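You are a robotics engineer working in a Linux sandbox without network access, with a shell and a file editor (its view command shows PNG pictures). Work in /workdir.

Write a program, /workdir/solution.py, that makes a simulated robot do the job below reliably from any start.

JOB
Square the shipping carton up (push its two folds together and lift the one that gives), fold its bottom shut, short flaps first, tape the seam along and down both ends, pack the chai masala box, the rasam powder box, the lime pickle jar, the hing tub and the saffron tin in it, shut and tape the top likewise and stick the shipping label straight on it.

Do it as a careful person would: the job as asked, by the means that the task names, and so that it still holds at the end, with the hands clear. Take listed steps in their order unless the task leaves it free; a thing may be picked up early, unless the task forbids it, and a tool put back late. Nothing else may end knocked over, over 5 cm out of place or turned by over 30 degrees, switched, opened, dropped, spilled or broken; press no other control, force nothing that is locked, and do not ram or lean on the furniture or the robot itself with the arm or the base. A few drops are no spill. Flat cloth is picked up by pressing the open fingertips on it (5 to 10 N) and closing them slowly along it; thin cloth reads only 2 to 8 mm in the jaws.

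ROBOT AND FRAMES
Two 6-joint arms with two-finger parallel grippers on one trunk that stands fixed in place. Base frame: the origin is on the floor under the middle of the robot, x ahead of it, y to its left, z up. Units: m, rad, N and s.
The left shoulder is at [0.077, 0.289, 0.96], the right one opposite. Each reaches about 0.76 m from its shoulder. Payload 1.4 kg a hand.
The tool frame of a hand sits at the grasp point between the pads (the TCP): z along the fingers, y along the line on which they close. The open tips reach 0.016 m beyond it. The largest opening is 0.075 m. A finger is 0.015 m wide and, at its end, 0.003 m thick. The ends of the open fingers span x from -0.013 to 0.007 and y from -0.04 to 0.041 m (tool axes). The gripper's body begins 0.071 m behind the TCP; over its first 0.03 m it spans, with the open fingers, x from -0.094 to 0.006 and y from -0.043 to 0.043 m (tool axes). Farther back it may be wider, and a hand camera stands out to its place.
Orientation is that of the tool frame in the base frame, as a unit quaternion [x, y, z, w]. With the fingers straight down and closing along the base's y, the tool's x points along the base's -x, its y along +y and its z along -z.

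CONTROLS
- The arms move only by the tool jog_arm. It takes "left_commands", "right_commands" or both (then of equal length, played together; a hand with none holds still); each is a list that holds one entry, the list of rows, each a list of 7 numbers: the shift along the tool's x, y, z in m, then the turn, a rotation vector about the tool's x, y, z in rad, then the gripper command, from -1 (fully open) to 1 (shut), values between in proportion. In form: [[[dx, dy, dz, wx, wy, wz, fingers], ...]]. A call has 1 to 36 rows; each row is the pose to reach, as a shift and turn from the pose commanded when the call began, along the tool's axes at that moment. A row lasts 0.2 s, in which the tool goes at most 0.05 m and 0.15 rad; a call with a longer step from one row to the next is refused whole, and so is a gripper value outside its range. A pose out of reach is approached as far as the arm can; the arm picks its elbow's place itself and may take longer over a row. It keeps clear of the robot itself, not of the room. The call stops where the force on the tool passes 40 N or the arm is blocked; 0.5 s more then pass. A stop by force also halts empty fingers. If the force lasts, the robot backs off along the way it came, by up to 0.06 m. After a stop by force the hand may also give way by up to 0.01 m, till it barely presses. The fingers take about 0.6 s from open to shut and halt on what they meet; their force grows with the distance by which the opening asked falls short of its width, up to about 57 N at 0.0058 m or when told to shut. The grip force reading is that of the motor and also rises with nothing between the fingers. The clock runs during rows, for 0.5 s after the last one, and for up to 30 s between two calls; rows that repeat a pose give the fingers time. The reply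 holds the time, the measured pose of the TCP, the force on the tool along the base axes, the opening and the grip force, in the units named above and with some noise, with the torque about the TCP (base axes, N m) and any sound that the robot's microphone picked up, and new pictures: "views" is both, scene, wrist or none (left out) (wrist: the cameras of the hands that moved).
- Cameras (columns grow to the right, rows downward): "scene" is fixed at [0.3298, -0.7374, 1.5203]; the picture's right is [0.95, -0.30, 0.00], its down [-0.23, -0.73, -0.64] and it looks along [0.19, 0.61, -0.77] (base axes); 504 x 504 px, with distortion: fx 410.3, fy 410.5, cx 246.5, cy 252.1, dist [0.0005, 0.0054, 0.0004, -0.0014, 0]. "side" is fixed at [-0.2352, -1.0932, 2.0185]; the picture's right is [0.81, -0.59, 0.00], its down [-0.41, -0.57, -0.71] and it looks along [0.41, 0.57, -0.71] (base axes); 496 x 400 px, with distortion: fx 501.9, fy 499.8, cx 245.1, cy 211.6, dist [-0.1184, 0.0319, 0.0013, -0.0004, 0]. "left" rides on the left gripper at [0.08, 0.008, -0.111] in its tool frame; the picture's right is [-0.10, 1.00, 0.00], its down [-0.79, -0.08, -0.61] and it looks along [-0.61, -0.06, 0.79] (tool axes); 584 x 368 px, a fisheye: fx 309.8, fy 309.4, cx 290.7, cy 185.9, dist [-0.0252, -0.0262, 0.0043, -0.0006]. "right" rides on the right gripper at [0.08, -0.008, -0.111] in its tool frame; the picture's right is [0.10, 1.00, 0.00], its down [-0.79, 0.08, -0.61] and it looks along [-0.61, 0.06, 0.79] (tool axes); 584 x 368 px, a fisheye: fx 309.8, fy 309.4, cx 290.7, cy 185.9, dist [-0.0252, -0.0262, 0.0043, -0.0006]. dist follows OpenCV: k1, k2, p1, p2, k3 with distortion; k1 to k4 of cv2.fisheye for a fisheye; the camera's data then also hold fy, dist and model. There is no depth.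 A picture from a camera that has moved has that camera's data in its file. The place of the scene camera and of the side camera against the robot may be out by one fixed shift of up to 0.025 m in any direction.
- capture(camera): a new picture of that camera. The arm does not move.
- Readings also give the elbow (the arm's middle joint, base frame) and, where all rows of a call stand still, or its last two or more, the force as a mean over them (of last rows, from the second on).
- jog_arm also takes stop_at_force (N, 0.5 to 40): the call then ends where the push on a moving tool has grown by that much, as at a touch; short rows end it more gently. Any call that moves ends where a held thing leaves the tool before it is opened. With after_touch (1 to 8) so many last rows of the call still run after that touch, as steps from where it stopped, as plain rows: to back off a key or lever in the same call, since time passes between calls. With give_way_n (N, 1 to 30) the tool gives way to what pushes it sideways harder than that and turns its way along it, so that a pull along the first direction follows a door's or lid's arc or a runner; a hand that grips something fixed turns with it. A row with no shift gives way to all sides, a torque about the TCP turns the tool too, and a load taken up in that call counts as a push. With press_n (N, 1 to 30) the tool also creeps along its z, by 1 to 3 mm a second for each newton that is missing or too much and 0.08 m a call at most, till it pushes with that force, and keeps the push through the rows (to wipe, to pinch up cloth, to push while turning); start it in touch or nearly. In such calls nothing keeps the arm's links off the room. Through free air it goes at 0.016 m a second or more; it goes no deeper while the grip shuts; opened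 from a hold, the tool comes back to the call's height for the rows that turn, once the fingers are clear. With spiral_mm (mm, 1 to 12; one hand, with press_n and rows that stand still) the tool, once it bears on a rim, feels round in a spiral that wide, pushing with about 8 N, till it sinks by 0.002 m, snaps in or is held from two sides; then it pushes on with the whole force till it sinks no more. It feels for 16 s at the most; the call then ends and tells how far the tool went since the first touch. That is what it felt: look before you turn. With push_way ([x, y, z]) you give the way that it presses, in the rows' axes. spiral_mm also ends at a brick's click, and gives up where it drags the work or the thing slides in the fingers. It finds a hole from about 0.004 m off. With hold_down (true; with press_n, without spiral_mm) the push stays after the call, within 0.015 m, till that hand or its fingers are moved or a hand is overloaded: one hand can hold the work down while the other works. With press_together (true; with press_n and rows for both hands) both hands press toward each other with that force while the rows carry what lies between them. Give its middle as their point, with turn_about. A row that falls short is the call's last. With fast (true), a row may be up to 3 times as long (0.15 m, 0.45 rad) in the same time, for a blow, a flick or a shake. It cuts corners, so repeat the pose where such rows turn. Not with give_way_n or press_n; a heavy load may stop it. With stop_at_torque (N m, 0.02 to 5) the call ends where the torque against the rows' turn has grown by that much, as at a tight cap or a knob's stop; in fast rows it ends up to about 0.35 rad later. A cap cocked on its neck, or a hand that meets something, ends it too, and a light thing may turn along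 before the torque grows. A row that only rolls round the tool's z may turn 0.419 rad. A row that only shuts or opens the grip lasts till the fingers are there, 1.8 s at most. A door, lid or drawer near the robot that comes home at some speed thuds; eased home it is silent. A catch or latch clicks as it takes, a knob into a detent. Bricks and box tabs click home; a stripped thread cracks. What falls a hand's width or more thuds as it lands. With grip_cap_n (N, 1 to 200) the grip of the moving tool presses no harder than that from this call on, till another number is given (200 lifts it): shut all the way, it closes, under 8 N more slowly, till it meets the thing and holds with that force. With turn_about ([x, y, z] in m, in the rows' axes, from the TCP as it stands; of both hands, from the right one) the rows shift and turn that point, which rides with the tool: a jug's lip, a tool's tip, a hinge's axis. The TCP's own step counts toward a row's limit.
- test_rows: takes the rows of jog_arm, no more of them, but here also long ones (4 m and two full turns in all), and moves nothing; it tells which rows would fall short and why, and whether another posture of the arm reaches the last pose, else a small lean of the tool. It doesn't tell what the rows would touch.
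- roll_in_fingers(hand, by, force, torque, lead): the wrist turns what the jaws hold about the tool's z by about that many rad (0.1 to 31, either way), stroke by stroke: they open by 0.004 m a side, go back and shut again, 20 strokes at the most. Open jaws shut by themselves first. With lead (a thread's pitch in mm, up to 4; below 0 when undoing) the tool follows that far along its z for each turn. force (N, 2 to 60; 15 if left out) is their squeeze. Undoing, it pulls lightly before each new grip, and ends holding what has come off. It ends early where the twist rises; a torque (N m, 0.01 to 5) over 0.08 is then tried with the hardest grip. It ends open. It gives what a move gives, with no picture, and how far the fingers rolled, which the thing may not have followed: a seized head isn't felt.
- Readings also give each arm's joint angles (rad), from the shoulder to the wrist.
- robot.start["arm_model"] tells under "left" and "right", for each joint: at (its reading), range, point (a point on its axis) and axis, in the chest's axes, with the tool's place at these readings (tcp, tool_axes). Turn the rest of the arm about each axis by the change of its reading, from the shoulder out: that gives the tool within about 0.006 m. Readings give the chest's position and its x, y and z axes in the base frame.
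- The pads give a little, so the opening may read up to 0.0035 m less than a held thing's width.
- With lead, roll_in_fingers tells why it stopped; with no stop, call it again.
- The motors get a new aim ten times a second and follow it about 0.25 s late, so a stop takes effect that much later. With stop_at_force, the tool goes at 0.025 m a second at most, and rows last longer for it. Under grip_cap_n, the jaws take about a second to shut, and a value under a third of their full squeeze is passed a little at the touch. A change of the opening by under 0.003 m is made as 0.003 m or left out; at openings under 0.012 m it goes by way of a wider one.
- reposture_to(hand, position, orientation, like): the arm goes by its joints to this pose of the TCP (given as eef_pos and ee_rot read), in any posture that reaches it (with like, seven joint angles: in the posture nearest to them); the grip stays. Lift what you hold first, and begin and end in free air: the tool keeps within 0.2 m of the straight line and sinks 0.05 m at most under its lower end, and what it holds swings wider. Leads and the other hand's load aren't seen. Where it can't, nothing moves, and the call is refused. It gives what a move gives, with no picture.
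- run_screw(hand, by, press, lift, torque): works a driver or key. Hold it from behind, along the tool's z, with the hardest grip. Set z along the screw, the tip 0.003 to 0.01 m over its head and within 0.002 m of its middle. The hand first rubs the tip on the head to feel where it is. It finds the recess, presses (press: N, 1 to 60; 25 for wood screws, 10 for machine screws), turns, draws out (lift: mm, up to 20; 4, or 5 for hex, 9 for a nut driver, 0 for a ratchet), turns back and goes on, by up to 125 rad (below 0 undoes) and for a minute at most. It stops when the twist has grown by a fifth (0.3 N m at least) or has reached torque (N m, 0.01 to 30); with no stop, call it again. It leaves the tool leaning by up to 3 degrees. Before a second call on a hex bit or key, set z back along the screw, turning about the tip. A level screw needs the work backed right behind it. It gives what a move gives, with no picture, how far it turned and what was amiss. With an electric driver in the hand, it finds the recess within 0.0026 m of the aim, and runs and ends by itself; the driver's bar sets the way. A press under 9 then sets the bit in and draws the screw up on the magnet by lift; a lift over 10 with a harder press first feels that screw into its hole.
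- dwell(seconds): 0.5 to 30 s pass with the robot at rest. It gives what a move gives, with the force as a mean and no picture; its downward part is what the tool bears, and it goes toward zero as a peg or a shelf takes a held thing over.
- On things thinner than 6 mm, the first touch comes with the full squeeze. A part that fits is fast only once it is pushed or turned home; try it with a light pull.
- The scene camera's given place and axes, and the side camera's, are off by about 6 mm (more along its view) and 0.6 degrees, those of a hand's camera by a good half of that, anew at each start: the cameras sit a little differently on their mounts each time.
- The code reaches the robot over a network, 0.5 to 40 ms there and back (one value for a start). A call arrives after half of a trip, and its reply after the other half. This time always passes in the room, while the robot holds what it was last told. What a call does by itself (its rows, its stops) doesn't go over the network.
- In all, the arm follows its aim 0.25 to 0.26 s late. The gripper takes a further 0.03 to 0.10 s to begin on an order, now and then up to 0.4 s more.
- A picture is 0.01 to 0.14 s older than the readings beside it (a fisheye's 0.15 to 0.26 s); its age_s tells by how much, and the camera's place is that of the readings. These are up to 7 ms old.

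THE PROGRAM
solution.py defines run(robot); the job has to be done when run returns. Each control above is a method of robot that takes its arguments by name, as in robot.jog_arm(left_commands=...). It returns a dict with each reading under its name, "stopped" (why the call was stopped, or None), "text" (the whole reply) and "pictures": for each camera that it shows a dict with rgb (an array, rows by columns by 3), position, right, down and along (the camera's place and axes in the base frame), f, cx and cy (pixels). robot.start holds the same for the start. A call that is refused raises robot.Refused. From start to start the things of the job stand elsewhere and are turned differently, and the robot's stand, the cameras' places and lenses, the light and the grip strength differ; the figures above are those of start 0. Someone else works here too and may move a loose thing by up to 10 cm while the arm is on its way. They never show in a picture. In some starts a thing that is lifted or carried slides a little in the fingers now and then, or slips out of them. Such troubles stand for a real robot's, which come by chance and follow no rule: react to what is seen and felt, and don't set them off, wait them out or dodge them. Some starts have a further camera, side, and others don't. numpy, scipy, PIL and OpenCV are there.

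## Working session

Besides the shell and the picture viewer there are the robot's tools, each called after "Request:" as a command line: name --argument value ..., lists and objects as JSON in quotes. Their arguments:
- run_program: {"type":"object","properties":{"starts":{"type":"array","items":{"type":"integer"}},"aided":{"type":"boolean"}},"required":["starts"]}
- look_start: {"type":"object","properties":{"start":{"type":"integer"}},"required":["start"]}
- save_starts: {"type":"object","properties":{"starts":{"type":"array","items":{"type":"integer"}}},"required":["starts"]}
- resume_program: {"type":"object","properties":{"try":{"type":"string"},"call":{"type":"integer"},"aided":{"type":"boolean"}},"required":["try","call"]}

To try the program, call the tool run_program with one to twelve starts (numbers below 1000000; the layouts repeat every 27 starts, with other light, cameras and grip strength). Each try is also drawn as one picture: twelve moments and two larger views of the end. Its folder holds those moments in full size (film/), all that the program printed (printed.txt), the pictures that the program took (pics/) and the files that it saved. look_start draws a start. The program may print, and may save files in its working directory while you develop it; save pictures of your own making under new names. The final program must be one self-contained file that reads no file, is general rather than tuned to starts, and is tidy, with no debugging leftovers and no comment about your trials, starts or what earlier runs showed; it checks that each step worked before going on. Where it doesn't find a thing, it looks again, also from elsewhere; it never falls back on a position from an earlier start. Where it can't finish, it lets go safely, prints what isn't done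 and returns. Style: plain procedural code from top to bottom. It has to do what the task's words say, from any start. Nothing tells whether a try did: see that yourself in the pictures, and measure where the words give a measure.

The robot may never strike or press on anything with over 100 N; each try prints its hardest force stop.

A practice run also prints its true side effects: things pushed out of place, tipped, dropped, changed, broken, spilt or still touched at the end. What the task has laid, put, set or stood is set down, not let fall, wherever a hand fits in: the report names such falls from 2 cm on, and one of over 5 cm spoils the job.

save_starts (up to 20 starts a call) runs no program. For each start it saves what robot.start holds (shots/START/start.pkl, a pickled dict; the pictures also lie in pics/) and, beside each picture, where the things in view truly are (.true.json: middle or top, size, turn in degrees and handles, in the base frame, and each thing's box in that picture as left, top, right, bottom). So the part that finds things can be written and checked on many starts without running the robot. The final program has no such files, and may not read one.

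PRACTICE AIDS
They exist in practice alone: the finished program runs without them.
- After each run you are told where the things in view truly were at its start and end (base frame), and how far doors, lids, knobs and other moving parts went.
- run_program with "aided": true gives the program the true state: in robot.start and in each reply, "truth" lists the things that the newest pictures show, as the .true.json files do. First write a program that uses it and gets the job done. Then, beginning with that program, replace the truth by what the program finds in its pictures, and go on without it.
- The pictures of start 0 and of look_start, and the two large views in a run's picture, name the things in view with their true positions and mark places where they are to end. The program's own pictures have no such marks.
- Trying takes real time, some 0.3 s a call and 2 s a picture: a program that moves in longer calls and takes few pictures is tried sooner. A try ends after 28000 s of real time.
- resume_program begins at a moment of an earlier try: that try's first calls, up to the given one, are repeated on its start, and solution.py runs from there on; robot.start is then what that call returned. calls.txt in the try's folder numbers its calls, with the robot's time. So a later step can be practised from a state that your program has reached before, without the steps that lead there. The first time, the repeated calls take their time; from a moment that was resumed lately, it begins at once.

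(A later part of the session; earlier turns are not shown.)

```bash
cd /workdir && cat dev/geo.py dev/motion.py dev/space.py
```

```text
import math
import numpy as np
import cv2
from scipy.spatial.transform import Rotation as Rot

np.set_printoptions(precision=4, suppress=True, linewidth=160)
X, Y, Z = np.eye(3)
deg = math.radians


def V(*a):
    return np.array(a, float)


def unit(v):
    v = np.asarray(v, float)
    return v / np.linalg.norm(v)


def turned(v):
    return cv2.Rodrigues(np.asarray(v, float))[0]


def rot(axis, angle):
    return turned(unit(axis) * angle)


def rotvec(R):
    return Rot.from_matrix(R).as_rotvec()


def frame(z, y=None, x=None):
    z = unit(z)
    if y is None:
        y = np.cross(z, x)
    y = unit(y - z * (z @ y))
    return np.column_stack([np.cross(y, z), y, z])


DOWN = frame(-Z, Y)
LIM = np.array([[-2.583, 3.019], [-1.535, 2.059], [0.035, 3.054], [-1.535, 1.535], [0.035, 3.106], [-2.059, 2.059]])


def ik(hand, p, R):
    s = 1.0 if hand == 'right' else -1.0
    w = p + R @ V(-0.044, 0, -0.1663) - V(0.06, -0.3 * s, 0.96)
    a = math.atan2(w[1], w[0])
    L = rot(Z, -a) @ R
    yaw = math.asin(max(-1, min(1, L[1, 2])))
    pitch = math.atan2(-L[2, 2], L[0, 2])
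    if pitch < -math.pi / 2:
        pitch += 2 * math.pi
    M = (rot(Y, pitch) @ rot(Z, yaw)).T @ L
    roll = math.atan2(M[2, 1], M[1, 1])
    r = math.hypot(w[0], w[1]) - 0.02 - 0.074 * math.cos(pitch)
    h = w[2] + 0.074 * math.sin(pitch)
    l1, l2, d = 0.264, 0.25224, math.hypot(r, h)
    c = (d * d - l1 * l1 - l2 * l2) / (2 * l1 * l2)
    e = math.acos(max(-1, min(1, c)))
    q2 = math.atan2(r, h) - math.atan2(l2 * math.sin(e), l1 + l2 * math.cos(e))
    q3 = e + 0.24017
    q4 = pitch - q2 - (q3 - math.pi / 2)
    q = V(s * a, q2, q3, q4, math.pi / 2 - s * yaw, s * roll)
    margin = min((q - LIM[:, 0]).min(), (LIM[:, 1] - q).min(), e if c < 1 else (l1 + l2 - d) * 10)
    return q, margin


def fk(hand, q, jac=False):
    s = 1.0 if hand == 'right' else -1.0
    p, R = V(0.06, -0.3 * s, 0.96), np.eye(3)
    pts, axes = [], []
    for off, ax, a in ((V(0, 0, 0), s * Z, q[0]), (V(0.02, 0, 0), Y, q[1]), (V(0, 0, 0.264), Y, q[2] - math.pi / 2),
                       (V(0.245, 0, 0.06), Y, q[3]), (V(0.074, 0, 0), -s * Z, q[4] - math.pi / 2), (V(0, 0, 0), s * X, q[5])):
        p = p + R @ off
        pts.append(p)
        axes.append(R @ ax)
        R = R @ rot(ax, a)
    p, R = p + R @ V(0.1663, 0, -0.044), R @ np.column_stack([-Z, Y, X])
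    if jac:
        return p, R, np.hstack([np.cross(axes, p - np.array(pts)), axes]).T, pts
    return p, R




def cam_of(pic):
    """Camera record: place, axes (columns right, down, along) and lens."""
    A = np.column_stack([pic['right'], pic['down'], pic['along']]).astype(float)
    u, _, vt = np.linalg.svd(A)
    return dict(p=np.array(pic['position'], float), R=u @ vt, f=V(pic['f'], pic.get('fy', pic['f'])), c=V(pic['cx'], pic['cy']),
                k=np.array(pic.get('dist', [0] * 5), float), fish=pic.get('model') == 'fisheye', rgb=pic.get('rgb'))


def project(cam, P):
    Q = (np.asarray(P, float) - cam['p']) @ cam['R']
    k = cam['k']
    if cam['fish']:
        r = np.hypot(Q[..., 0], Q[..., 1]) + 1e-12
        t = np.arctan2(r, Q[..., 2])
        u = np.minimum(t, 1.45) ** 2
        xy = Q[..., :2] * (t * (1 + u * (k[0] + u * (k[1] + u * (k[2] + u * k[3])))) / r)[..., None]
    else:
        w = np.maximum(Q[..., 2], 1e-3)
        x, y = Q[..., 0] / w, Q[..., 1] / w
        u = np.minimum(x * x + y * y, 1.5)
        g = 1 + u * (k[0] + u * (k[1] + u * k[4]))
        xy = np.stack([x * g + 2 * k[2] * x * y + k[3] * (u + 2 * x * x), y * g + k[2] * (u + 2 * y * y) + 2 * k[3] * x * y], -1)
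    return xy * cam['f'] + cam['c']


def rays(cam, px):
    xy = (np.asarray(px, float) - cam['c']) / cam['f']
    k = cam['k']
    if cam['fish']:
        r = np.hypot(xy[..., 0], xy[..., 1]) + 1e-12
        t = r.copy()
        for _ in range(8):
            u = np.minimum(t, 1.45) ** 2
            t = r / (1 + u * (k[0] + u * (k[1] + u * (k[2] + u * k[3]))))
        d = np.concatenate([xy * (np.sin(t) / r)[..., None], np.cos(t)[..., None]], -1)
    else:
        x, y = xy[..., 0], xy[..., 1]
        for _ in range(8):
            u = x * x + y * y
            g = 1 + u * (k[0] + u * (k[1] + u * k[4]))
            x, y = (xy[..., 0] - 2 * k[2] * x * y - k[3] * (u + 2 * x * x)) / g, (xy[..., 1] - k[2] * (u + 2 * y * y) - 2 * k[3] * x * y) / g
        d = np.stack([x, y, np.ones_like(x)], -1)
        d /= np.linalg.norm(d, axis=-1, keepdims=True)
    return d @ cam['R'].T


def on_plane(cam, px, z):
    d = rays(cam, px)
    return cam['p'] + d * ((z - cam['p'][2]) / d[..., 2])[..., None]
from geo import *

HANDS = ('left', 'right')
SLACK = V(0.0063, 0.004, 0.009, 0.014, 0.015, 0.017)
SLACK_BY_LOAD = V(0, 0.019, 0.006, 0.009, 0.018, 0)
STIFF = V(80, 80, 80, 10, 10, 10)
BACKLASH = V(0.003, 0.0015, 0.0005, 0.0015, 0.003, 0.004)
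# One arm's unknowns: joint offsets (6), sag (4), shift and turn of its root (6), shift and turn of its camera (6).
ARM_MEAN = np.r_[np.zeros(6), 0.008, 0.0, 0.012, 0.012, np.zeros(12)]
ARM_SPREAD = np.r_[0.012, 0.015, 0.02, 0.04, 0.04, 0.03, 0.008, 0.015, 0.01, 0.01, [0.008] * 3, [0.01] * 3, [0.003] * 3, [0.007] * 3]


class State:
    pass


G = State()
LOG = open('joints.log', 'a')  # dev


def begin(robot):
    G.robot, G.r, G.n = robot, robot.start, 0
    G.cmd, G.q, G.way, G.bias, G.grip, G.arm, G.load, G.mount, G.fixed, G.cast, G.push, G.point, G.held, G.blocks = ({} for _ in range(14))
    for h in HANDS:
        G.arm[h], G.load[h], G.grip[h], G.way[h] = ARM_MEAN.copy(), None, -1.0, np.zeros(6)
        G.point[h], G.held[h] = Z * 0.016, np.zeros((0, 4))
        cam, (p, R) = cam_of(G.r['pictures'][h]), read_pose(h)
        G.mount[h] = (R.T @ (cam['p'] - p), R.T @ cam['R'])
        resync(h)


def read_pose(h):
    return np.array(G.r[h + '_eef_pos'], float), Rot.from_quat(G.r[h + '_ee_rot']).as_matrix()


def weight(h, q):
    """Rough torques of the arm's own weight on its joints."""
    p, R, J, _ = fk(h, q, True)
    F = -Z * 11.8
    t = J.T @ np.r_[F, np.cross(R @ V(-0.04, 0, -0.12), F)]
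    upper, fore = 0.264 * math.sin(q[1]), 0.176 * math.sin(q[1] + q[2] - 0.24)
    return V(0, (t[1] + 19.1 * upper + 12.8 * fore) / 8, (t[2] + 12.8 * fore) / 4, t[3], t[4], 0)


def unseen(h, q, way, arm):
    """What the joints truly stand beyond their readings: offsets, sag and backlash."""
    return arm[:6] + np.r_[0, arm[6:10], 0] * weight(h, q) - BACKLASH * way


def root(h):
    return V(0.06, 0.3 if h == 'left' else -0.3, 0.96)


def place_of(h, q, arm=None):
    arm = G.arm[h] if arm is None else arm
    p, R = fk(h, q)
    B = turned(arm[13:16])
    return root(h) + B @ (p - root(h)) + arm[10:13], B @ R


def solve(h, p, R):
    B = turned(G.arm[h][13:16])
    return ik(h, root(h) + B.T @ (p - G.arm[h][10:13] - root(h)), B.T @ R)


def joints(h):
    q = ik(h, *read_pose(h))[0]
    return q + unseen(h, q, G.way[h], G.arm[h])


def pose(h):
    return place_of(h, joints(h))


def aim(h):
    return place_of(h, G.q[h])


def resync(h):
    G.cmd[h], G.q[h], G.way[h], G.bias[h], G.push[h] = read_pose(h), joints(h), np.zeros(6), np.zeros(6), np.zeros(3)


def eye(h, p, R, arm=None):
    """Place and axes of a hand's camera when the tool stands at p, R."""
    arm = G.arm[h] if arm is None else arm
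    return p + R @ (G.mount[h][0] + arm[16:19]), R @ turned(arm[19:22]) @ G.mount[h][1]


def view(name):
    """The newest picture of a camera, with its calibrated place."""
    cam = cam_of(G.r['pictures'][name])
    if name in HANDS:
        cam['p'], cam['R'] = eye(name, *pose(name))
        cam['q'], cam['way'] = ik(name, *read_pose(name))[0], G.way[name]
    elif name in G.fixed:
        cam['p'], cam['R'] = G.fixed[name]
    cam['name'] = name
    return cam


def lead(h, q, way, push):
    """How far the joints' aims must lead to overcome friction, to bear the load and to push with the fingertips."""
    p, R, J, _ = fk(h, q, True)
    wrench = np.r_[push, np.cross(R @ G.point[h], push)]
    if G.load[h]:
        F = Z * G.load[h][0] * 9.81
        wrench += np.r_[F, np.cross(R @ G.load[h][1], F)]
    torque, own = J.T @ wrench, weight(h, q)
    borne = np.abs(own - torque / V(1, 8, 4, 1, 1, 1))
    return torque / STIFF + (SLACK + SLACK_BY_LOAD * borne) * way - V(0, 0.001, 0.001, 0.002, 0, 0) - V(0, 0.003, 0, 0, 0.01, 0) * own


def between(a, b, t):
    return a[0] + (b[0] - a[0]) * t, a[1] @ turned(rotvec(a[1].T @ b[1]) * t)


def span(a, b, step, turn):
    return max(1, math.ceil(np.linalg.norm(b[0] - a[0]) / step - 1e-6), math.ceil(np.linalg.norm(rotvec(a[1].T @ b[1])) / turn - 1e-6))


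def go(ways, step=0.035, turn=0.12, **kw):
    """ways: {hand: [(p, R[, grip[, push]]), ...]}; the hands pass their way points together."""
    last = {h: (*aim(h), G.grip[h], G.push[h]) for h in ways}
    track = {h: [] for h in ways}
    for i in range(max(len(w) for w in ways.values())):
        nxt = {}
        for h, w in ways.items():
            e = w[min(i, len(w) - 1)]
            nxt[h] = (*e, *last[h][len(e):])
        n = max(span(last[h], nxt[h], step, turn) for h in ways)
        for h in ways:
            for k in range(1, n + 1):
                q, m = solve(h, *between(last[h], nxt[h], k / n))
                if m < 0.03 and k == n:
                    print('   !! reach', h, i, round(m, 3), q.round(2), nxt[h][0])
                track[h].append((q, nxt[h][2], last[h][3] + (nxt[h][3] - last[h][3]) * k / n))
        last = nxt
    return drive(track, **kw)


def drive(track, push=None, **kw):
    """Plays tracks of (joints, grip[, push]), with the aims led by the joints' friction and the sag under load."""
    steps, prev = [], dict(G.cmd)
    way, q0 = dict(G.way), dict(G.q)
    count = len(next(iter(track.values())))
    for i in range(count):
        now = {}
        for h in track:
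            q, g, F = (*track[h][i], G.push[h])[:3]
            if push and h in push:
                F = G.push[h] + (push[h] - G.push[h]) * (i + 1) / count
            way[h] = np.clip(way[h] + (q - q0[h]) / 0.004, -1, 1)
            G.bias[h] = G.bias[h] * np.exp(-np.abs(q - q0[h]) / 0.12 - np.abs(q - q0[h]).max() / 0.5)
            q0[h] = q
            qc = q - unseen(h, q, way[h], G.arm[h]) + G.bias[h] + lead(h, q, way[h], F)
            qc = np.clip(qc, LIM[:, 0] + V(0.01, 0.01, 0.26, 0.01, 0.03, 0.01), LIM[:, 1] - V(0.01, 0.01, 0.01, 0.01, 0.03, 0.01))
            now[h] = (fk(h, qc), g, q, way[h], F)
        n = max(span(prev[h], now[h][0], 0.048, 0.145) for h in track)
        for k in range(1, n + 1):
            steps.append({h: (between(prev[h], now[h][0], k / n), *now[h][1:]) for h in track})
        prev = {h: now[h][0] for h in track}
    views = kw.pop('views', None)
    for i in range(0, len(steps), 36):
        part, args = steps[i:i + 36], {}
        for h in track:
            p0, R0 = G.cmd[h]
            args[h + '_commands'] = [[[*map(float, R0.T @ (s[h][0][0] - p0)), *map(float, rotvec(R0.T @ s[h][0][1])), float(s[h][1])] for s in part]]
        if views and i + 36 >= len(steps):
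            args['views'] = views
        G.r = G.robot.jog_arm(**args, **kw)
        G.n += 1
        for h in track:
            G.cmd[h], G.grip[h], G.q[h], G.way[h], G.push[h] = part[-1][h]
            LOG.write(repr((G.n, h, G.q[h].tolist(), G.way[h].tolist(), ik(h, *G.cmd[h])[0].tolist(), ik(h, *read_pose(h))[0].tolist(), G.push[h].tolist(), bool(G.load[h]), G.r[h + '_force'])) + '\n'); LOG.flush()  # dev
        if G.r['stopped'] or 'out of reach' in G.r['text']:
            print('   stopped:', G.r['stopped'], [l for l in G.r['text'].split('\n') if 'out of reach' in l])
            if G.r['stopped']:
                for h in HANDS:
                    resync(h)
                break
        known = ('stops so far', 't:', 'left_', 'right_', 'chest', 'left joints', 'right joints')
        extra = [l for l in G.r['text'].split('\n') if not l.startswith(known)]
        if extra:
            print('   note', G.n, extra)
    return G.r


def settle(*hands, tries=2, tol=0.002):
    """Nudges the joints until the readings agree with the aims."""
    for _ in range(tries):
        track = {}
        for h in hands:
            e = G.q[h] - joints(h)
            a, b = aim(h), pose(h)
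            if np.linalg.norm(a[0] - b[0]) < tol and np.abs(e).max() < 0.012:
                continue
            big = np.abs(e) > V(0.0015, 0.0015, 0.002, 0.003, 0.004, 0.008)
            same = big & (np.sign(e) == np.sign(G.way[h]))
            G.bias[h] = G.bias[h] + np.where(same, e, 0.5 * e * big)
            G.way[h] = np.where(big & ~same, np.sign(e), G.way[h])
            track[h] = [(G.q[h], G.grip[h])] * 2
        if not track:
            break
        drive(track)


def move(h, p=None, R=None, g=None, **kw):
    a = aim(h)
    return go({h: [(a[0] if p is None else p, a[1] if R is None else R, G.grip[h] if g is None else g)]}, **kw)


def shift(h, d, **kw):
    return move(h, aim(h)[0] + np.asarray(d, float), **kw)


def fingers(h, g, **kw):
    return drive({h: [(G.q[h], g)] * 2}, **kw)


def bear(push, rows=3, **kw):
    """Stays in place while the hands' pushes change to {hand: force}."""
    return drive({h: [(G.q[h], G.grip[h])] * rows for h in push}, push, **kw)


def snap(name):
    G.n += 1
    G.r = {**G.r, **G.robot.capture(camera=name)}
    return view(name)


def dwell(t):
    G.n += 1
    G.r = G.robot.dwell(seconds=t)


def lean(heading, tilt, roll=0.0):
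    """Tool axes: fingers tilted from straight down toward a heading, then rolled (degrees)."""
    return rot(Z, deg(heading)) @ rot(Y, -deg(tilt)) @ DOWN @ rot(Z, deg(roll))


def heading(h, p):
    return math.degrees(math.atan2(p[1] - (0.3 if h == 'left' else -0.3), p[0] - 0.06))


def tip(p, R, *g):
    return (np.asarray(p, float) - R[:, 2] * 0.016, R, *g)


def swing(goals, grip=None, rate=0.11, hold=0, **kw):
    """Goes by the joints to {hand: (p, R)}."""
    end = {h: solve(h, *g[:2])[0] for h, g in goals.items()}
    n = 1 + int(max(np.abs(end[h] - G.q[h]).max() for h in end) / rate)
    return drive({h: [(G.q[h] + (end[h] - G.q[h]) * min(1, i / n), G.grip[h] if grip is None else grip) for i in range(1, n + hold + 1)] for h in end}, **kw)
from motion import *

TABLE = 0.74
# Balls (x, y, z, radius in the tool's frame) that make up a finger, and the rest of the hand.
FINGER = np.array([(.003, .001, .012, .004), (-.009, .001, .012, .004), (.002, .003, -.008, .005), (-.018, .003, -.008, .005),
                   (0, .007, -.032, .008), (-.017, .007, -.032, .008), (-.034, .007, -.032, .008),
                   (-.004, .011, -.058, .011), (-.028, .011, -.058, .011), (-.052, .011, -.058, .011), (-.08, .011, -.07, .012)])
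PALM = np.array([(x, y, -.09, .02) for x in (-.014, -.044, -.074) for y in (-.026, 0, .026)] +
                [(-.044, 0, -.125, .034), (-.044, 0, -.166, .04), (.02, 0, -.14, .01), (.052, 0, -.128, .01), (.085, 0, -.116, .019)])


def balls(h, q, width=None):
    """Centres and radii of balls that cover an arm and what it holds; the first 22 are the fingers."""
    width = 0.0375 * (1 - G.grip[h]) if width is None else width
    p, R, J, at = fk(h, q, True)
    finger = FINGER + V(0, width / 2, 0, 0)
    hand = np.vstack([finger, finger * V(1, -1, 1, 1), PALM, G.held[h]])
    up = J[3:, 4] * (1 if h == 'left' else -1)
    arm = [(*(at[4] + up * .05), .035), (*at[3], .042), (*at[2], .052)]
    arm += [(*(at[2] + (at[3] - at[2]) * t), .042) for t in (.2, .4, .6, .8)]
    arm = np.array(arm)
    P = np.vstack([p + hand[:, :3] @ R.T, arm[:, :3]])
    return root(h) + (P - root(h)) @ turned(G.arm[h][13:16]).T + G.arm[h][10:13], np.r_[hand[:, 3], arm[:, 3]]


def block(centre, yaw, size):
    return np.asarray(centre, float), rot(Z, yaw), np.asarray(size, float) / 2


def gaps(P, r, blocks):
    """Each ball's distance from the nearest block."""
    best = np.full(len(P), 1.0)
    for c, A, half in blocks:
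        d = np.abs((P - c) @ A) - half
        best = np.minimum(best, np.linalg.norm(np.maximum(d, 0), axis=1) + np.minimum(d.max(1), 0))
    return best - r


def other(h):
    return HANDS[1 - HANDS.index(h)]


def room(h, q, skip=(), width=None, mate=None, first=0):
    """An arm's distance from the things that are known, and from the other arm's balls."""
    P, r = (a[first:] for a in balls(h, q, width))
    gap = gaps(P, r, [b for name, b in G.blocks.items() if name not in skip]).min()
    if mate is not None:
        gap = min(gap, (np.linalg.norm(P[:, None] - mate[0], axis=2) - r[:, None] - mate[1]).min())
    return gap


def rate(h, poses, skip=(), width=None, mate=None, first=0):
    """The least joint margin and the least room over some poses of a hand."""
    solved = [solve(h, *e[:2]) for e in poses]
    margin = min(m for q, m in solved)
    return margin, min(room(h, q, skip, width, mate, first) for q, m in solved) if margin > 0 else -1.0


def strides(way, pace):
    out = []
    for a, b in zip(way, way[1:]):
        n = 1 + int(np.abs(b - a).max() / pace)
        out += [a + (b - a) * i / n for i in range(1, n + 1)]
    return out


def route(h, goal, width, mate):
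    """Joint way points to a goal that keep clear of everything; the roomiest that was found."""
    start = G.q[h]
    ends = [(q, room(h, q, (), width, mate)) for q in (start, goal)]

    def lack(way, worst):
        most = 0.0
        steps = strides(way, 0.07)
        for q in steps[1::3] + steps[::3] + steps[2::3]:
            need = min(0.03, *(gap - 0.003 + 0.04 * np.abs(q - e).max() for e, gap in ends))
            most = max(most, need - room(h, q, (), width, mate))
            if most >= worst:
                break
        return most

    best = (lack([start, goal], 9), [start, goal])
    rng = np.random.default_rng(0)
    for i in range(250):
        if best[0] <= 0:
            break
        spread, vias = 0.03 + i * 0.001, []
        for t in ((0.5,), (0.0, 1.0), (0.2, 0.8))[i % 3]:
            p, R = place_of(h, start + (goal - start) * t)
            d = rng.normal(0, spread, 3) * V(0.6, 0.6, 0.7)
            p = p + V(d[0], d[1], abs(d[2]) + spread / 2) - R[:, 2] * spread * rng.random()
            vias += [q for q, m in (solve(h, p, between((p, R), (p, lean(heading(h, p), 45)), k)[1]) for k in (0, 0.15, 0.3, 0.6)) if m > 0.05][:1]
        way = [start, *vias, goal]
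        best = min(best, (lack(way, best[0]), way), key=lambda e: e[0])
    if best[0] > 0:
        print('   !! route', h, round(best[0], 3), [round(e[1], 3) for e in ends])
    return best[1]


def travel(goals, grip=None, pace=0.11, hold=1, **kw):
    """Takes the hands by their joints to {hand: (p, R)}, round what is in the way."""
    end = {h: solve(h, *g[:2])[0] for h, g in goals.items()}
    grips = {h: G.grip[h] if grip is None else grip for h in end}
    width = {h: 0.0375 * (1 - min(grips[h], G.grip[h])) for h in end}
    if len(end) == 2:
        ways = {h: strides(route(h, end[h], width[h], None), pace) for h in end}
        n = max(map(len, ways.values()))
        ways = {h: [w[min(i, len(w) - 1)] for i in range(n + hold)] for h, w in ways.items()}
        apart = [room('left', a, G.blocks, width['left'], balls('right', b, width['right'])) for a, b in zip(ways['left'], ways['right'])]
        if min(apart) > min(0.04, apart[0] - 0.005, apart[-1] - 0.005):
            return drive({h: [(q, grips[h]) for q in ways[h]] for h in end}, **kw)
    for h in sorted(end, key=lambda h: -room(h, end[h], G.blocks, width[h], balls(other(h), G.q[other(h)]))):
        way = strides(route(h, end[h], width[h], balls(other(h), G.q[other(h)])), pace)
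        drive({h: [(q, grips[h]) for q in way + way[-1:] * hold]}, **kw)
    return G.r
```

```bash
cd /workdir && cat dev/vision.py dev/calib.py dev/dbg.py dev/gunlib.py
```

```text
from space import *
from scipy.ndimage import map_coordinates
from scipy.optimize import least_squares

LONG, WIDE, FLAP, CARD = 0.24, 0.17, 0.085, 0.004


def learn_cast(cam):
    """The camera's colour cast, taken from the grey table top."""
    P = np.array([[x, y, TABLE] for x in np.arange(0.34, 0.8, 0.01) for y in np.arange(-0.7, 0.36, 0.01)])
    px = project(cam, P)
    im = cv2.GaussianBlur(cam['rgb'].astype(np.float32), (0, 0), 1.5)
    px = px[in_view(cam, px, 5)].astype(int)
    c = np.log(im[px[:, 1], px[:, 0]] + 4)
    d = np.stack([c[:, 0] - c[:, 1], c[:, 2] - c[:, 1]], 1)[(c[:, 1] > math.log(80)) & (c[:, 1] < math.log(195))]
    d = d[(d[:, 0] - d[:, 1] < 0.33) & (np.abs(d) < 0.25).all(1)]
    m = np.median(d, 0)
    m = np.median(d[np.abs(d - m).max(1) < 0.05], 0)
    G.cast[cam['name']] = np.exp(-V(m[0], 0, m[1])).astype(np.float32)


def in_view(cam, px, border):
    H, W = cam['rgb'].shape[:2]
    return (px[..., 0] > border) & (px[..., 0] < W - 1 - border) & (px[..., 1] > border) & (px[..., 1] < H - 1 - border)


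def brown(cam):
    """Adds white-balanced colour maps to a view; returns red minus blue, which is about zero on the table."""
    if 'brown' not in cam:
        im = cv2.GaussianBlur(cam['rgb'].astype(np.float32), (0, 0), 0.7) * G.cast[cam['name']]
        lg = np.log(im + 4)
        cam.update(im=im, brown=im[..., 0] - im[..., 2], rb=lg[..., 0] - lg[..., 2], rg=lg[..., 0] - lg[..., 1])
    return cam['brown']


def is_card(rb, rg):
    return (rb > 0.32) & (rb < 0.9) & (rg > 0.09) & (rg < 0.36) & (rg < 0.62 * rb)


def sample(img, px):
    return map_coordinates(img, [px[..., 1], px[..., 0]], order=1, mode='nearest')


def flat_edges(m=(0.136, 0.132, 0.003, 0.003)):
    """Outline of the flat carton's upper face: points, edge directions, outward directions (x to the top, y to the left fold)."""
    lo, sh, g1, g2 = m
    def z(y):
        return 0.0139 - max(0.0, y - 0.035) * 0.035
    segs = []
    for s in (-1, 1):
        segs += [((s * lo, -0.205 + g1), (s * lo, 0.035 - g1), s * X), ((s * sh, 0.035 + g2), (s * sh, 0.205 - g2), s * X),
                 ((s * 0.053, -0.205 + g1), (s * lo, -0.205 + g1), -Y), ((s * 0.05, 0.205 - g2), (s * sh, 0.205 - g2), Y)]
    segs += [((-0.049, -0.205), (0.049, -0.205), -Y), ((-0.045, 0.205), (0.045, 0.205), Y)]
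    P, D, N = [], [], []
    for (a, b, n), k in zip(segs, [14, 10, 6, 6] * 2 + [6, 6]):
        a, b = V(*a, z(a[1])), V(*b, z(b[1]))
        for t in (np.arange(k) + 0.5) / k:
            P.append(a + (b - a) * t)
            D.append(unit(b - a))
            N.append(n)
    return np.array(P), np.array(D), np.array(N)


def find_edges(cam, P, D, N, reach):
    """Searches across each projected edge for the step from card to something else."""
    f = brown(cam)
    px = project(cam, P)
    t = project(cam, P + D * 0.002) - px
    n = np.stack([t[:, 1], -t[:, 0]], 1) / (np.linalg.norm(t, axis=1, keepdims=True) + 1e-9)
    n *= np.sign(((project(cam, P + N * 0.002) - px) * n).sum(1) + 1e-12)[:, None]
    s = np.arange(-reach - 4, reach + 4.01, 0.5)
    Q = px[:, None] + n[:, None] * s[None, :, None]
    v = sample(f, Q)
    g = v[:, :-4] - v[:, 4:]
    k = np.arange(8, len(s) - 8)
    inner, outer = Q[:, k - 6], Q[:, k + 8]
    rb, rg = sample(cam['rb'], inner), sample(cam['rg'], inner)
    card = is_card(rb, rg)
    score = g[:, k - 2] * card * (1 - 0.4 * np.abs(s[k]) / (reach + 1))
    best = score.argmax(1)
    i, j = np.arange(len(P)), k[best] - 2
    a, b, c = g[i, j - 1], g[i, j], g[i, j + 1]
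    off = s[k[best]] + 0.25 * np.clip((a - c) / np.minimum(a - 2 * b + c, -1e-6), -2, 2)
    hit = px + n * off[:, None]
    inside = sample(f, hit - n * 3)
    far = sample(cam['im'][..., 1], hit + n * 7)
    ok = (score[i, best] > 0.2 * inside) & (inside > 18) & (far > 0.42 * sample(cam['im'][..., 1], hit - n * 3))
    ok &= in_view(cam, hit, 4) & (((P - cam['p']) @ cam['R'][:, 2]) > 0.02)
    return ok, hit, n


def ground(x0, x1, y0, y1, z, cell):
    xs, ys = np.arange(x0, x1, cell), np.arange(y0, y1, cell)
    return np.stack([*np.meshgrid(xs, ys, indexing='ij'), np.full((len(xs), len(ys)), z)], -1)


def find_flat(cams):
    """Place (x, y, turn) of the flat carton from whole pictures, or None."""
    P = ground(0.1, 0.95, -0.7, 0.3, TABLE + 0.012, 0.005)
    vote = np.zeros(P.shape[:2], np.float32)
    for cam in cams:
        brown(cam)
        px = project(cam, P)
        rb, rg, g = sample(cam['rb'], px), sample(cam['rg'], px), sample(cam['im'][..., 1], px)
        vote += in_view(cam, px, 2) * (g > 60) * (is_card(rb, rg) * 1.0 - (np.abs(rb) < 0.15) * (g < 200))
    k = np.arange(-56, 57) * 0.005
    a, b = np.meshgrid(k, k, indexing='ij')
    best = (0, None)
    for t in np.radians(np.arange(-90, 90, 2)):
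        u, v = np.abs(a * math.cos(t) + b * math.sin(t)), np.abs(b * math.cos(t) - a * math.sin(t))
        inner, outer = (u < 0.134) & (v < 0.204), (u < 0.164) & (v < 0.234)
        score = cv2.filter2D(vote, -1, (inner * 2.0 - outer).astype(np.float32) / outer.sum(), borderType=cv2.BORDER_CONSTANT)
        i = np.unravel_index(score.argmax(), score.shape)
        if score[i] > best[0]:
            best = (score[i], V(*P[i][:2], t))
    return best[1] if best[0] > 0.35 * len(cams) else None


def slot_side(cam, flat):
    """Positive if the dark slots between the flaps lie on the side where the model has them."""
    def dark(y):
        P = np.array([[[s * u, y + d, 0.012] for d in np.arange(-0.014, 0.0141, 0.001)] for s in (-1, 1) for u in np.linspace(0.062, 0.122, 7)])
        px = project(cam, V(*flat[:2], TABLE) + P @ rot(Z, flat[2]).T)
        g, ok = sample(cam['im'][..., 1], px), is_card(sample(cam['rb'], px), sample(cam['rg'], px)) & in_view(cam, px, 2)
        return ((1 - g.min(1) / np.median(g, 1)) * (ok[:, 0] & ok[:, -1])).sum()
    return dark(0.035) - dark(-0.035)


def nudged(cam, x):
    return dict(cam, p=cam['p'] + x[:3], R=turned(x[3:6]) @ cam['R'])


def sight_flat(cam, flat, reaches=(36, 28, 18, 10, 5, 3)):
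    """The camera's place in the flat carton's frame, with the root of its information matrix, or None."""
    brown(cam)
    P, D, N = flat_edges()
    A = rot(Z, flat[2])
    cam, x = dict(cam, p=A.T @ (cam['p'] - V(*flat[:2], TABLE)), R=A.T @ cam['R']), np.zeros(6)
    for reach in reaches:
        ok, hit, n = find_edges(nudged(cam, x), P, D, N, reach)
        if ok.sum() < 25:
            return None
        fit = least_squares(lambda x: np.r_[((project(nudged(cam, x), P[ok]) - hit[ok]) * n[ok]).sum(1), x * reach / V(.2, .2, .2, 1, 1, 1)],
                            x, loss='cauchy', f_scale=max(0.4, reach / 8), max_nfev=12)
        x = fit.x
    good = np.abs(fit.fun[:-6]) < 1.0
    if good.sum() < 40 or good.mean() < 0.75:
        return None
    cam = nudged(cam, x)
    keep = np.nonzero(ok)[0][good]
    J = np.stack([((project(nudged(cam, e * 1e-5), P[keep]) - project(cam, P[keep])) * n[keep]).sum(1) / 1e-5 for e in np.eye(6)], 1)
    cov = np.linalg.inv(J.T @ J + np.eye(6)) * 1.5 ** 2 + np.diag(V(.0008, .0008, .0008, .002, .002, .002) ** 2)
    return cam['p'], cam['R'], np.linalg.cholesky(np.linalg.inv(cov)).T


def finger_tip(cams):
    """Picture place of the shut fingertips; only the gripper is dark in all of a hand's pictures."""
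    g = np.percentile([c['rgb'][110:200, 250:335].astype(np.float32).mean(2) for c in cams], 70, axis=0)
    g = cv2.resize(g, None, fx=4, fy=4, interpolation=cv2.INTER_LINEAR)
    body = g < (np.median(g[300:, 140:200]) + np.median(g[:60])) / 2
    n, lab = cv2.connectedComponents(body.astype(np.uint8))
    body = lab == np.bincount(lab[-1][lab[-1] > 0]).argmax()
    top = int(np.argmax(body.sum(1) >= 16))
    return V(250 + (np.nonzero(body[top + 6:top + 18])[1].mean() + 0.5) / 4 - 0.5, 110 + top / 4 - 0.5)


def adjust(shots, tips, flat):
    """Fits both arms' unknowns and the carton's place to the hand cameras' sightings of the flat carton."""
    def misfit(x):
        A, c = rot(Z, x[46]), V(x[44], x[45], TABLE)
        out = []
        for i, h in enumerate(HANDS):
            arm = x[22 * i:22 * i + 22]
            sag_of = np.r_[0, arm[6:10], 0]
            for s in shots:
                if s['name'] == h and s['seen']:
                    p, R = eye(h, *place_of(h, s['q'] + arm[:6] + sag_of * s['weight'] - BACKLASH * s['way'], arm), arm)
                    out.append(s['seen'][2] @ np.r_[A.T @ (p - c) - s['seen'][0], cv2.Rodrigues(A.T @ R @ s['seen'][1].T)[0].ravel()])
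            p, R = eye(h, np.zeros(3), np.eye(3), arm)
            out.append((project(dict(tips[h][0], p=p, R=R), V(0.0055, 0, 0.016)) - tips[h][1]) / 1.0)
            out.append((arm - ARM_MEAN) / ARM_SPREAD)
            out.append((place_of(h, usual[h] + arm[:6] + sag_of * load[h], arm)[0] - fk(h, usual[h])[0]) / 0.005)
        return np.concatenate(out)
    usual = {h: ik(h, root(h) * V(1, 0.5, 0) + V(0.36, 0, 0.85), lean(0, 15))[0] for h in HANDS}
    load = {h: weight(h, usual[h]) for h in HANDS}
    for s in shots:
        s['weight'] = weight(s['name'], s['q'])
    fit = least_squares(misfit, np.r_[G.arm['left'], G.arm['right'], flat], loss='soft_l1', f_scale=2.0, x_scale=np.r_[ARM_SPREAD, ARM_SPREAD, .01, .01, .02], max_nfev=10)
    G.arm = {'left': fit.x[:22], 'right': fit.x[22:44]}
    for s in shots:
        s['p'], s['R'] = eye(s['name'], *place_of(s['name'], s['q'] + unseen(s['name'], s['q'], s['way'], G.arm[s['name']])))
    return fit.x[44:], math.sqrt((fit.fun ** 2).mean())
from vision import *

# Poses (place, heading, tilt, roll) from which the hands look at the flat carton to calibrate the arms.
SURVEY = {'left': [(0.55, 0.1, 0.91, -20, 20, 30), (0.28, 0.12, 0.92, -30, 0, 90), (0.33, 0.17, 0.91, -110, 50, -10),
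                   (0.55, 0.08, 0.99, -60, 70, 80), (0.42, 0.1, 0.94, -20, 70, 70), (0.47, 0.08, 0.92, -10, 60, 60),
                   (0.29, 0.03, 1.0, -90, 60, -70), (0.39, 0.16, 0.94, -100, 50, -110), (0.41, 0.08, 0.94, -110, 10, -120)],
          'right': [(0.33, -0.19, 0.91, -120, 10, -90), (0.46, -0.19, 1.06, 30, 50, 110), (0.31, -0.54, 0.91, 100, 10, 110),
                    (0.5, -0.44, 0.91, 60, 50, 10), (0.33, -0.35, 0.91, 70, 50, 10), (0.29, -0.4, 0.98, 40, 0, -40),
                    (0.58, -0.31, 1.07, -20, 30, -110), (0.41, -0.39, 0.91, 10, 60, -60), (0.39, -0.39, 0.92, -30, 40, -70)]}


def locate_flat():
    """The flat carton as the fixed camera sees it now, or None."""
    cam = snap('scene')
    flat = find_flat([cam])
    if flat is not None and slot_side(cam, flat) < 0:
        flat[2] += math.pi
    return flat


def place_fixed(name, flat):
    """Corrects a fixed camera's place by its view of the flat carton."""
    cam = snap(name)
    seen = sight_flat(cam, flat)
    if seen:
        A, c = rot(Z, flat[2]), V(*flat[:2], TABLE)
        gap = np.r_[seen[0] - A.T @ (cam['p'] - c), rotvec(seen[1] @ cam['R'].T @ A)]
        W = seen[2].T @ seen[2]
        x = np.linalg.solve(W + np.diag(V(.015, .015, .015, .008, .008, .008) ** -2), W @ gap)
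        G.fixed[name] = (cam['p'] + A @ x[:3], turned(A @ x[3:]) @ cam['R'])


def calibrate():
    """Calibrates arms and cameras on the flat carton; returns the carton's place."""
    for name in G.r['pictures']:
        learn_cast(view(name))
    G.watchers = [name for name in G.r['pictures'] if name not in HANDS]
    flat = locate_flat()
    shots = []
    for i in range(len(SURVEY['left'])):
        swing({h: (V(*SURVEY[h][i][:3]), lean(*SURVEY[h][i][3:])) for h in HANDS}, grip=1.0, hold=2, views='wrist')
        shots += [view(h) for h in HANDS]
    for s in shots:
        s['seen'] = sight_flat(s, flat)
    own = {h: [s for s in shots if s['name'] == h] for h in HANDS}
    flat, rms = adjust(shots, {h: (own[h][0], finger_tip(own[h])) for h in HANDS}, flat)
    print('calibrated', flat, rms, [sum(s['seen'] is not None for s in own[h]) for h in HANDS])
    for h in HANDS:
        resync(h)
    swing({'left': (V(0.3, 0.2, 1.0), lean(-20, 25)), 'right': (V(0.28, -0.42, 1.0), lean(-20, 20))})
    for name in G.watchers:
        place_fixed(name, flat)
    return flat
from calib import *
import pickle, os, glob
def report(h, tag=''):
    p, R = pose(h); a=aim(h)
    print(f'[{G.n} {G.r.get("t",0):.0f}s]', tag, h[0], 'p', p.round(3), 'err', ((p - a[0]) * 1000).round(0), 'rot', np.degrees(rotvec(R @ a[1].T)).round(1),
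          'F', G.r[h + '_force'], 'w', G.r[h + '_width'], G.r[h + '_grasp_force'])
def things():
    t=G.r.get('truth') or []
    if isinstance(t,dict): t=t.get('things',t)
    return {x['name']:x for x in t}
def angles(tag='',names=('shipping carton',)):
    T=things()
    print(f'[{G.n} {G.r.get("t",0):.0f}s]',tag, ' '.join(f"{n[16:].replace(' flap','').replace('bottom','B').replace('top','T')}={t['now']:.0f}" for n,t in sorted(T.items()) if 'now' in t),
          *[f"{n[-6:]}:{t.get('centre')} yaw {t.get('yaw')} tilt {t.get('tilt')}" for n,t in T.items() if n in names])
def ckpt(name):
    d={k:v for k,v in G.__dict__.items() if k not in('robot',)}
    pickle.dump(d,open(f'ck_{name}.pkl','wb')); print('== ckpt',name,'call',G.n)
def restore(robot,run,name):
    d=pickle.load(open(glob.glob(f'/workdir/runs/{run}/ck_{name}.pkl')[0],'rb'))
    G.push={h:np.zeros(3) for h in HANDS}; G.point={h:Z*.016 for h in HANDS}; G.held={h:np.zeros((0,4)) for h in HANDS}; G.blocks={}; G.__dict__.update(d); G.robot=robot
    if int(run[:3])<36: G.bias={h:np.zeros(6) for h in HANDS}
    if robot and 'left_eef_pos' not in G.r: dwell(0.5)
def peek(h, target, campos, up=12, zmin=0.775):
    """tool pose with the camera at campos and the target a little above the picture's middle"""
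    best=None
    for r in range(0,360,10):
        d=unit(np.asarray(target)-campos); C=frame(d,Y if abs(d[1])<.9 else X)@rot(Z,deg(r))@rot(X,-deg(up))
        R=C@G.mount[h][1].T; p=campos-R@G.mount[h][0]
        q,m=solve(h,p,R)
        low=min((p+R@V(*c))[2]-rr for c,rr in (((0,0,.016),.005),((-.044,0,-.095),.05),((.083,0,-.118),.022),((-.044,0,-.166),.045)))
        s=min(m,0.3)-0.05*np.abs(q-G.q[h]).max()
        if low>zmin and m>.03 and (best is None or s>best[0]): best=(s,p,R)
    if best is None: print('no peek',campos)
    return best and best[1:]
def world5():
    B=G.blocks
    B['table']=block((.6,-.2,.70),0,(.66,1.25,.08)); B['wall']=block((.5,.48,1),0,(2,.1,2)); B['stand']=block((0,0,.83),0,(.26,.9,.1))
    B['poster']=block((.8,-.3,.9),0,(.2,.42,.32)); B['feeder']=block((.62,.14,.778),0,(.14,.12,.076)); B['gun']=block((.487,-.526,.769),deg(10),(.307,.125,.058))
    for n,c,s in (('chai',(.479,.19),(.06,.06,.075)),('rasam',(.322,.137),(.06,.04,.075)),('jar',(.588,.282),(.052,.052,.07)),('hing',(.658,.027),(.04,.04,.062)),('saf',(.469,.352),(.046,.046,.036))):
        B[n]=block((*c,TABLE+s[2]/2),0,s)
from dbg import *
ROLLER=V(.1415,-.0505,0)
def grasp(gx,t,flip):
    R=rot(Y,-deg(t))@DOWN
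    if flip: R=R@rot(Z,math.pi)
    return V(gx,-.019,-.003),R
def gun(p,s,psi):
    a=deg(psi); gx=-math.cos(a)*s-math.sin(a)*Z; gy=-math.sin(a)*s+math.cos(a)*Z
    R=np.column_stack([gx,gy,np.cross(gx,gy)]); return p-R@ROLLER,R
def on(o,g,d=0*Z): return o[0]+o[1]@g[0]+d, o[1]@g[1]
def gunrep(tag):
    t=things().get('red tape gun'); print('   gun',tag,t and {k:t[k] for k in t if k not in('name','box')})
    for n,t in things().items():
        if 'tape' in n and n!='red tape gun': print('   ',t)
def gunerr(tag=''):
    t=things().get('red tape gun')
    if not t: print('   no gun',tag); return
    p,R=pose('right'); Rg=R@G.g[1].T; o=p-Rg@G.g[0]
    d=V(*t['centre'])-V(*t['handles'][0][:3]) if t.get('handles') else None
    print('   gun',tag,'true-model (gun axes) mm',(Rg.T@(V(*t['centre'])-o)*1000).round(0),'tilt',t['tilt'],round(math.degrees(math.acos(Rg[2,2])),1),'yaw',t['yaw'],round(math.degrees(math.atan2(Rg[1,0],Rg[0,0])),1),'pitch',round(math.degrees(math.asin(-Rg[2,0]))),'handle',d is not None and (Rg.T@d*1000).round(0))
def gunfix():
    """dev: corrects the grip model by the truth (gun nose down)"""
    t=things().get('red tape gun'); p,R=pose('right'); Rg=R@G.g[1].T
    d=deg(t['tilt'])-math.acos(Rg[2,2]); Rg=Rg@rot(Y,d); o=V(*t['centre'])
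    G.g=(Rg.T@(p-o),Rg.T@R)
```

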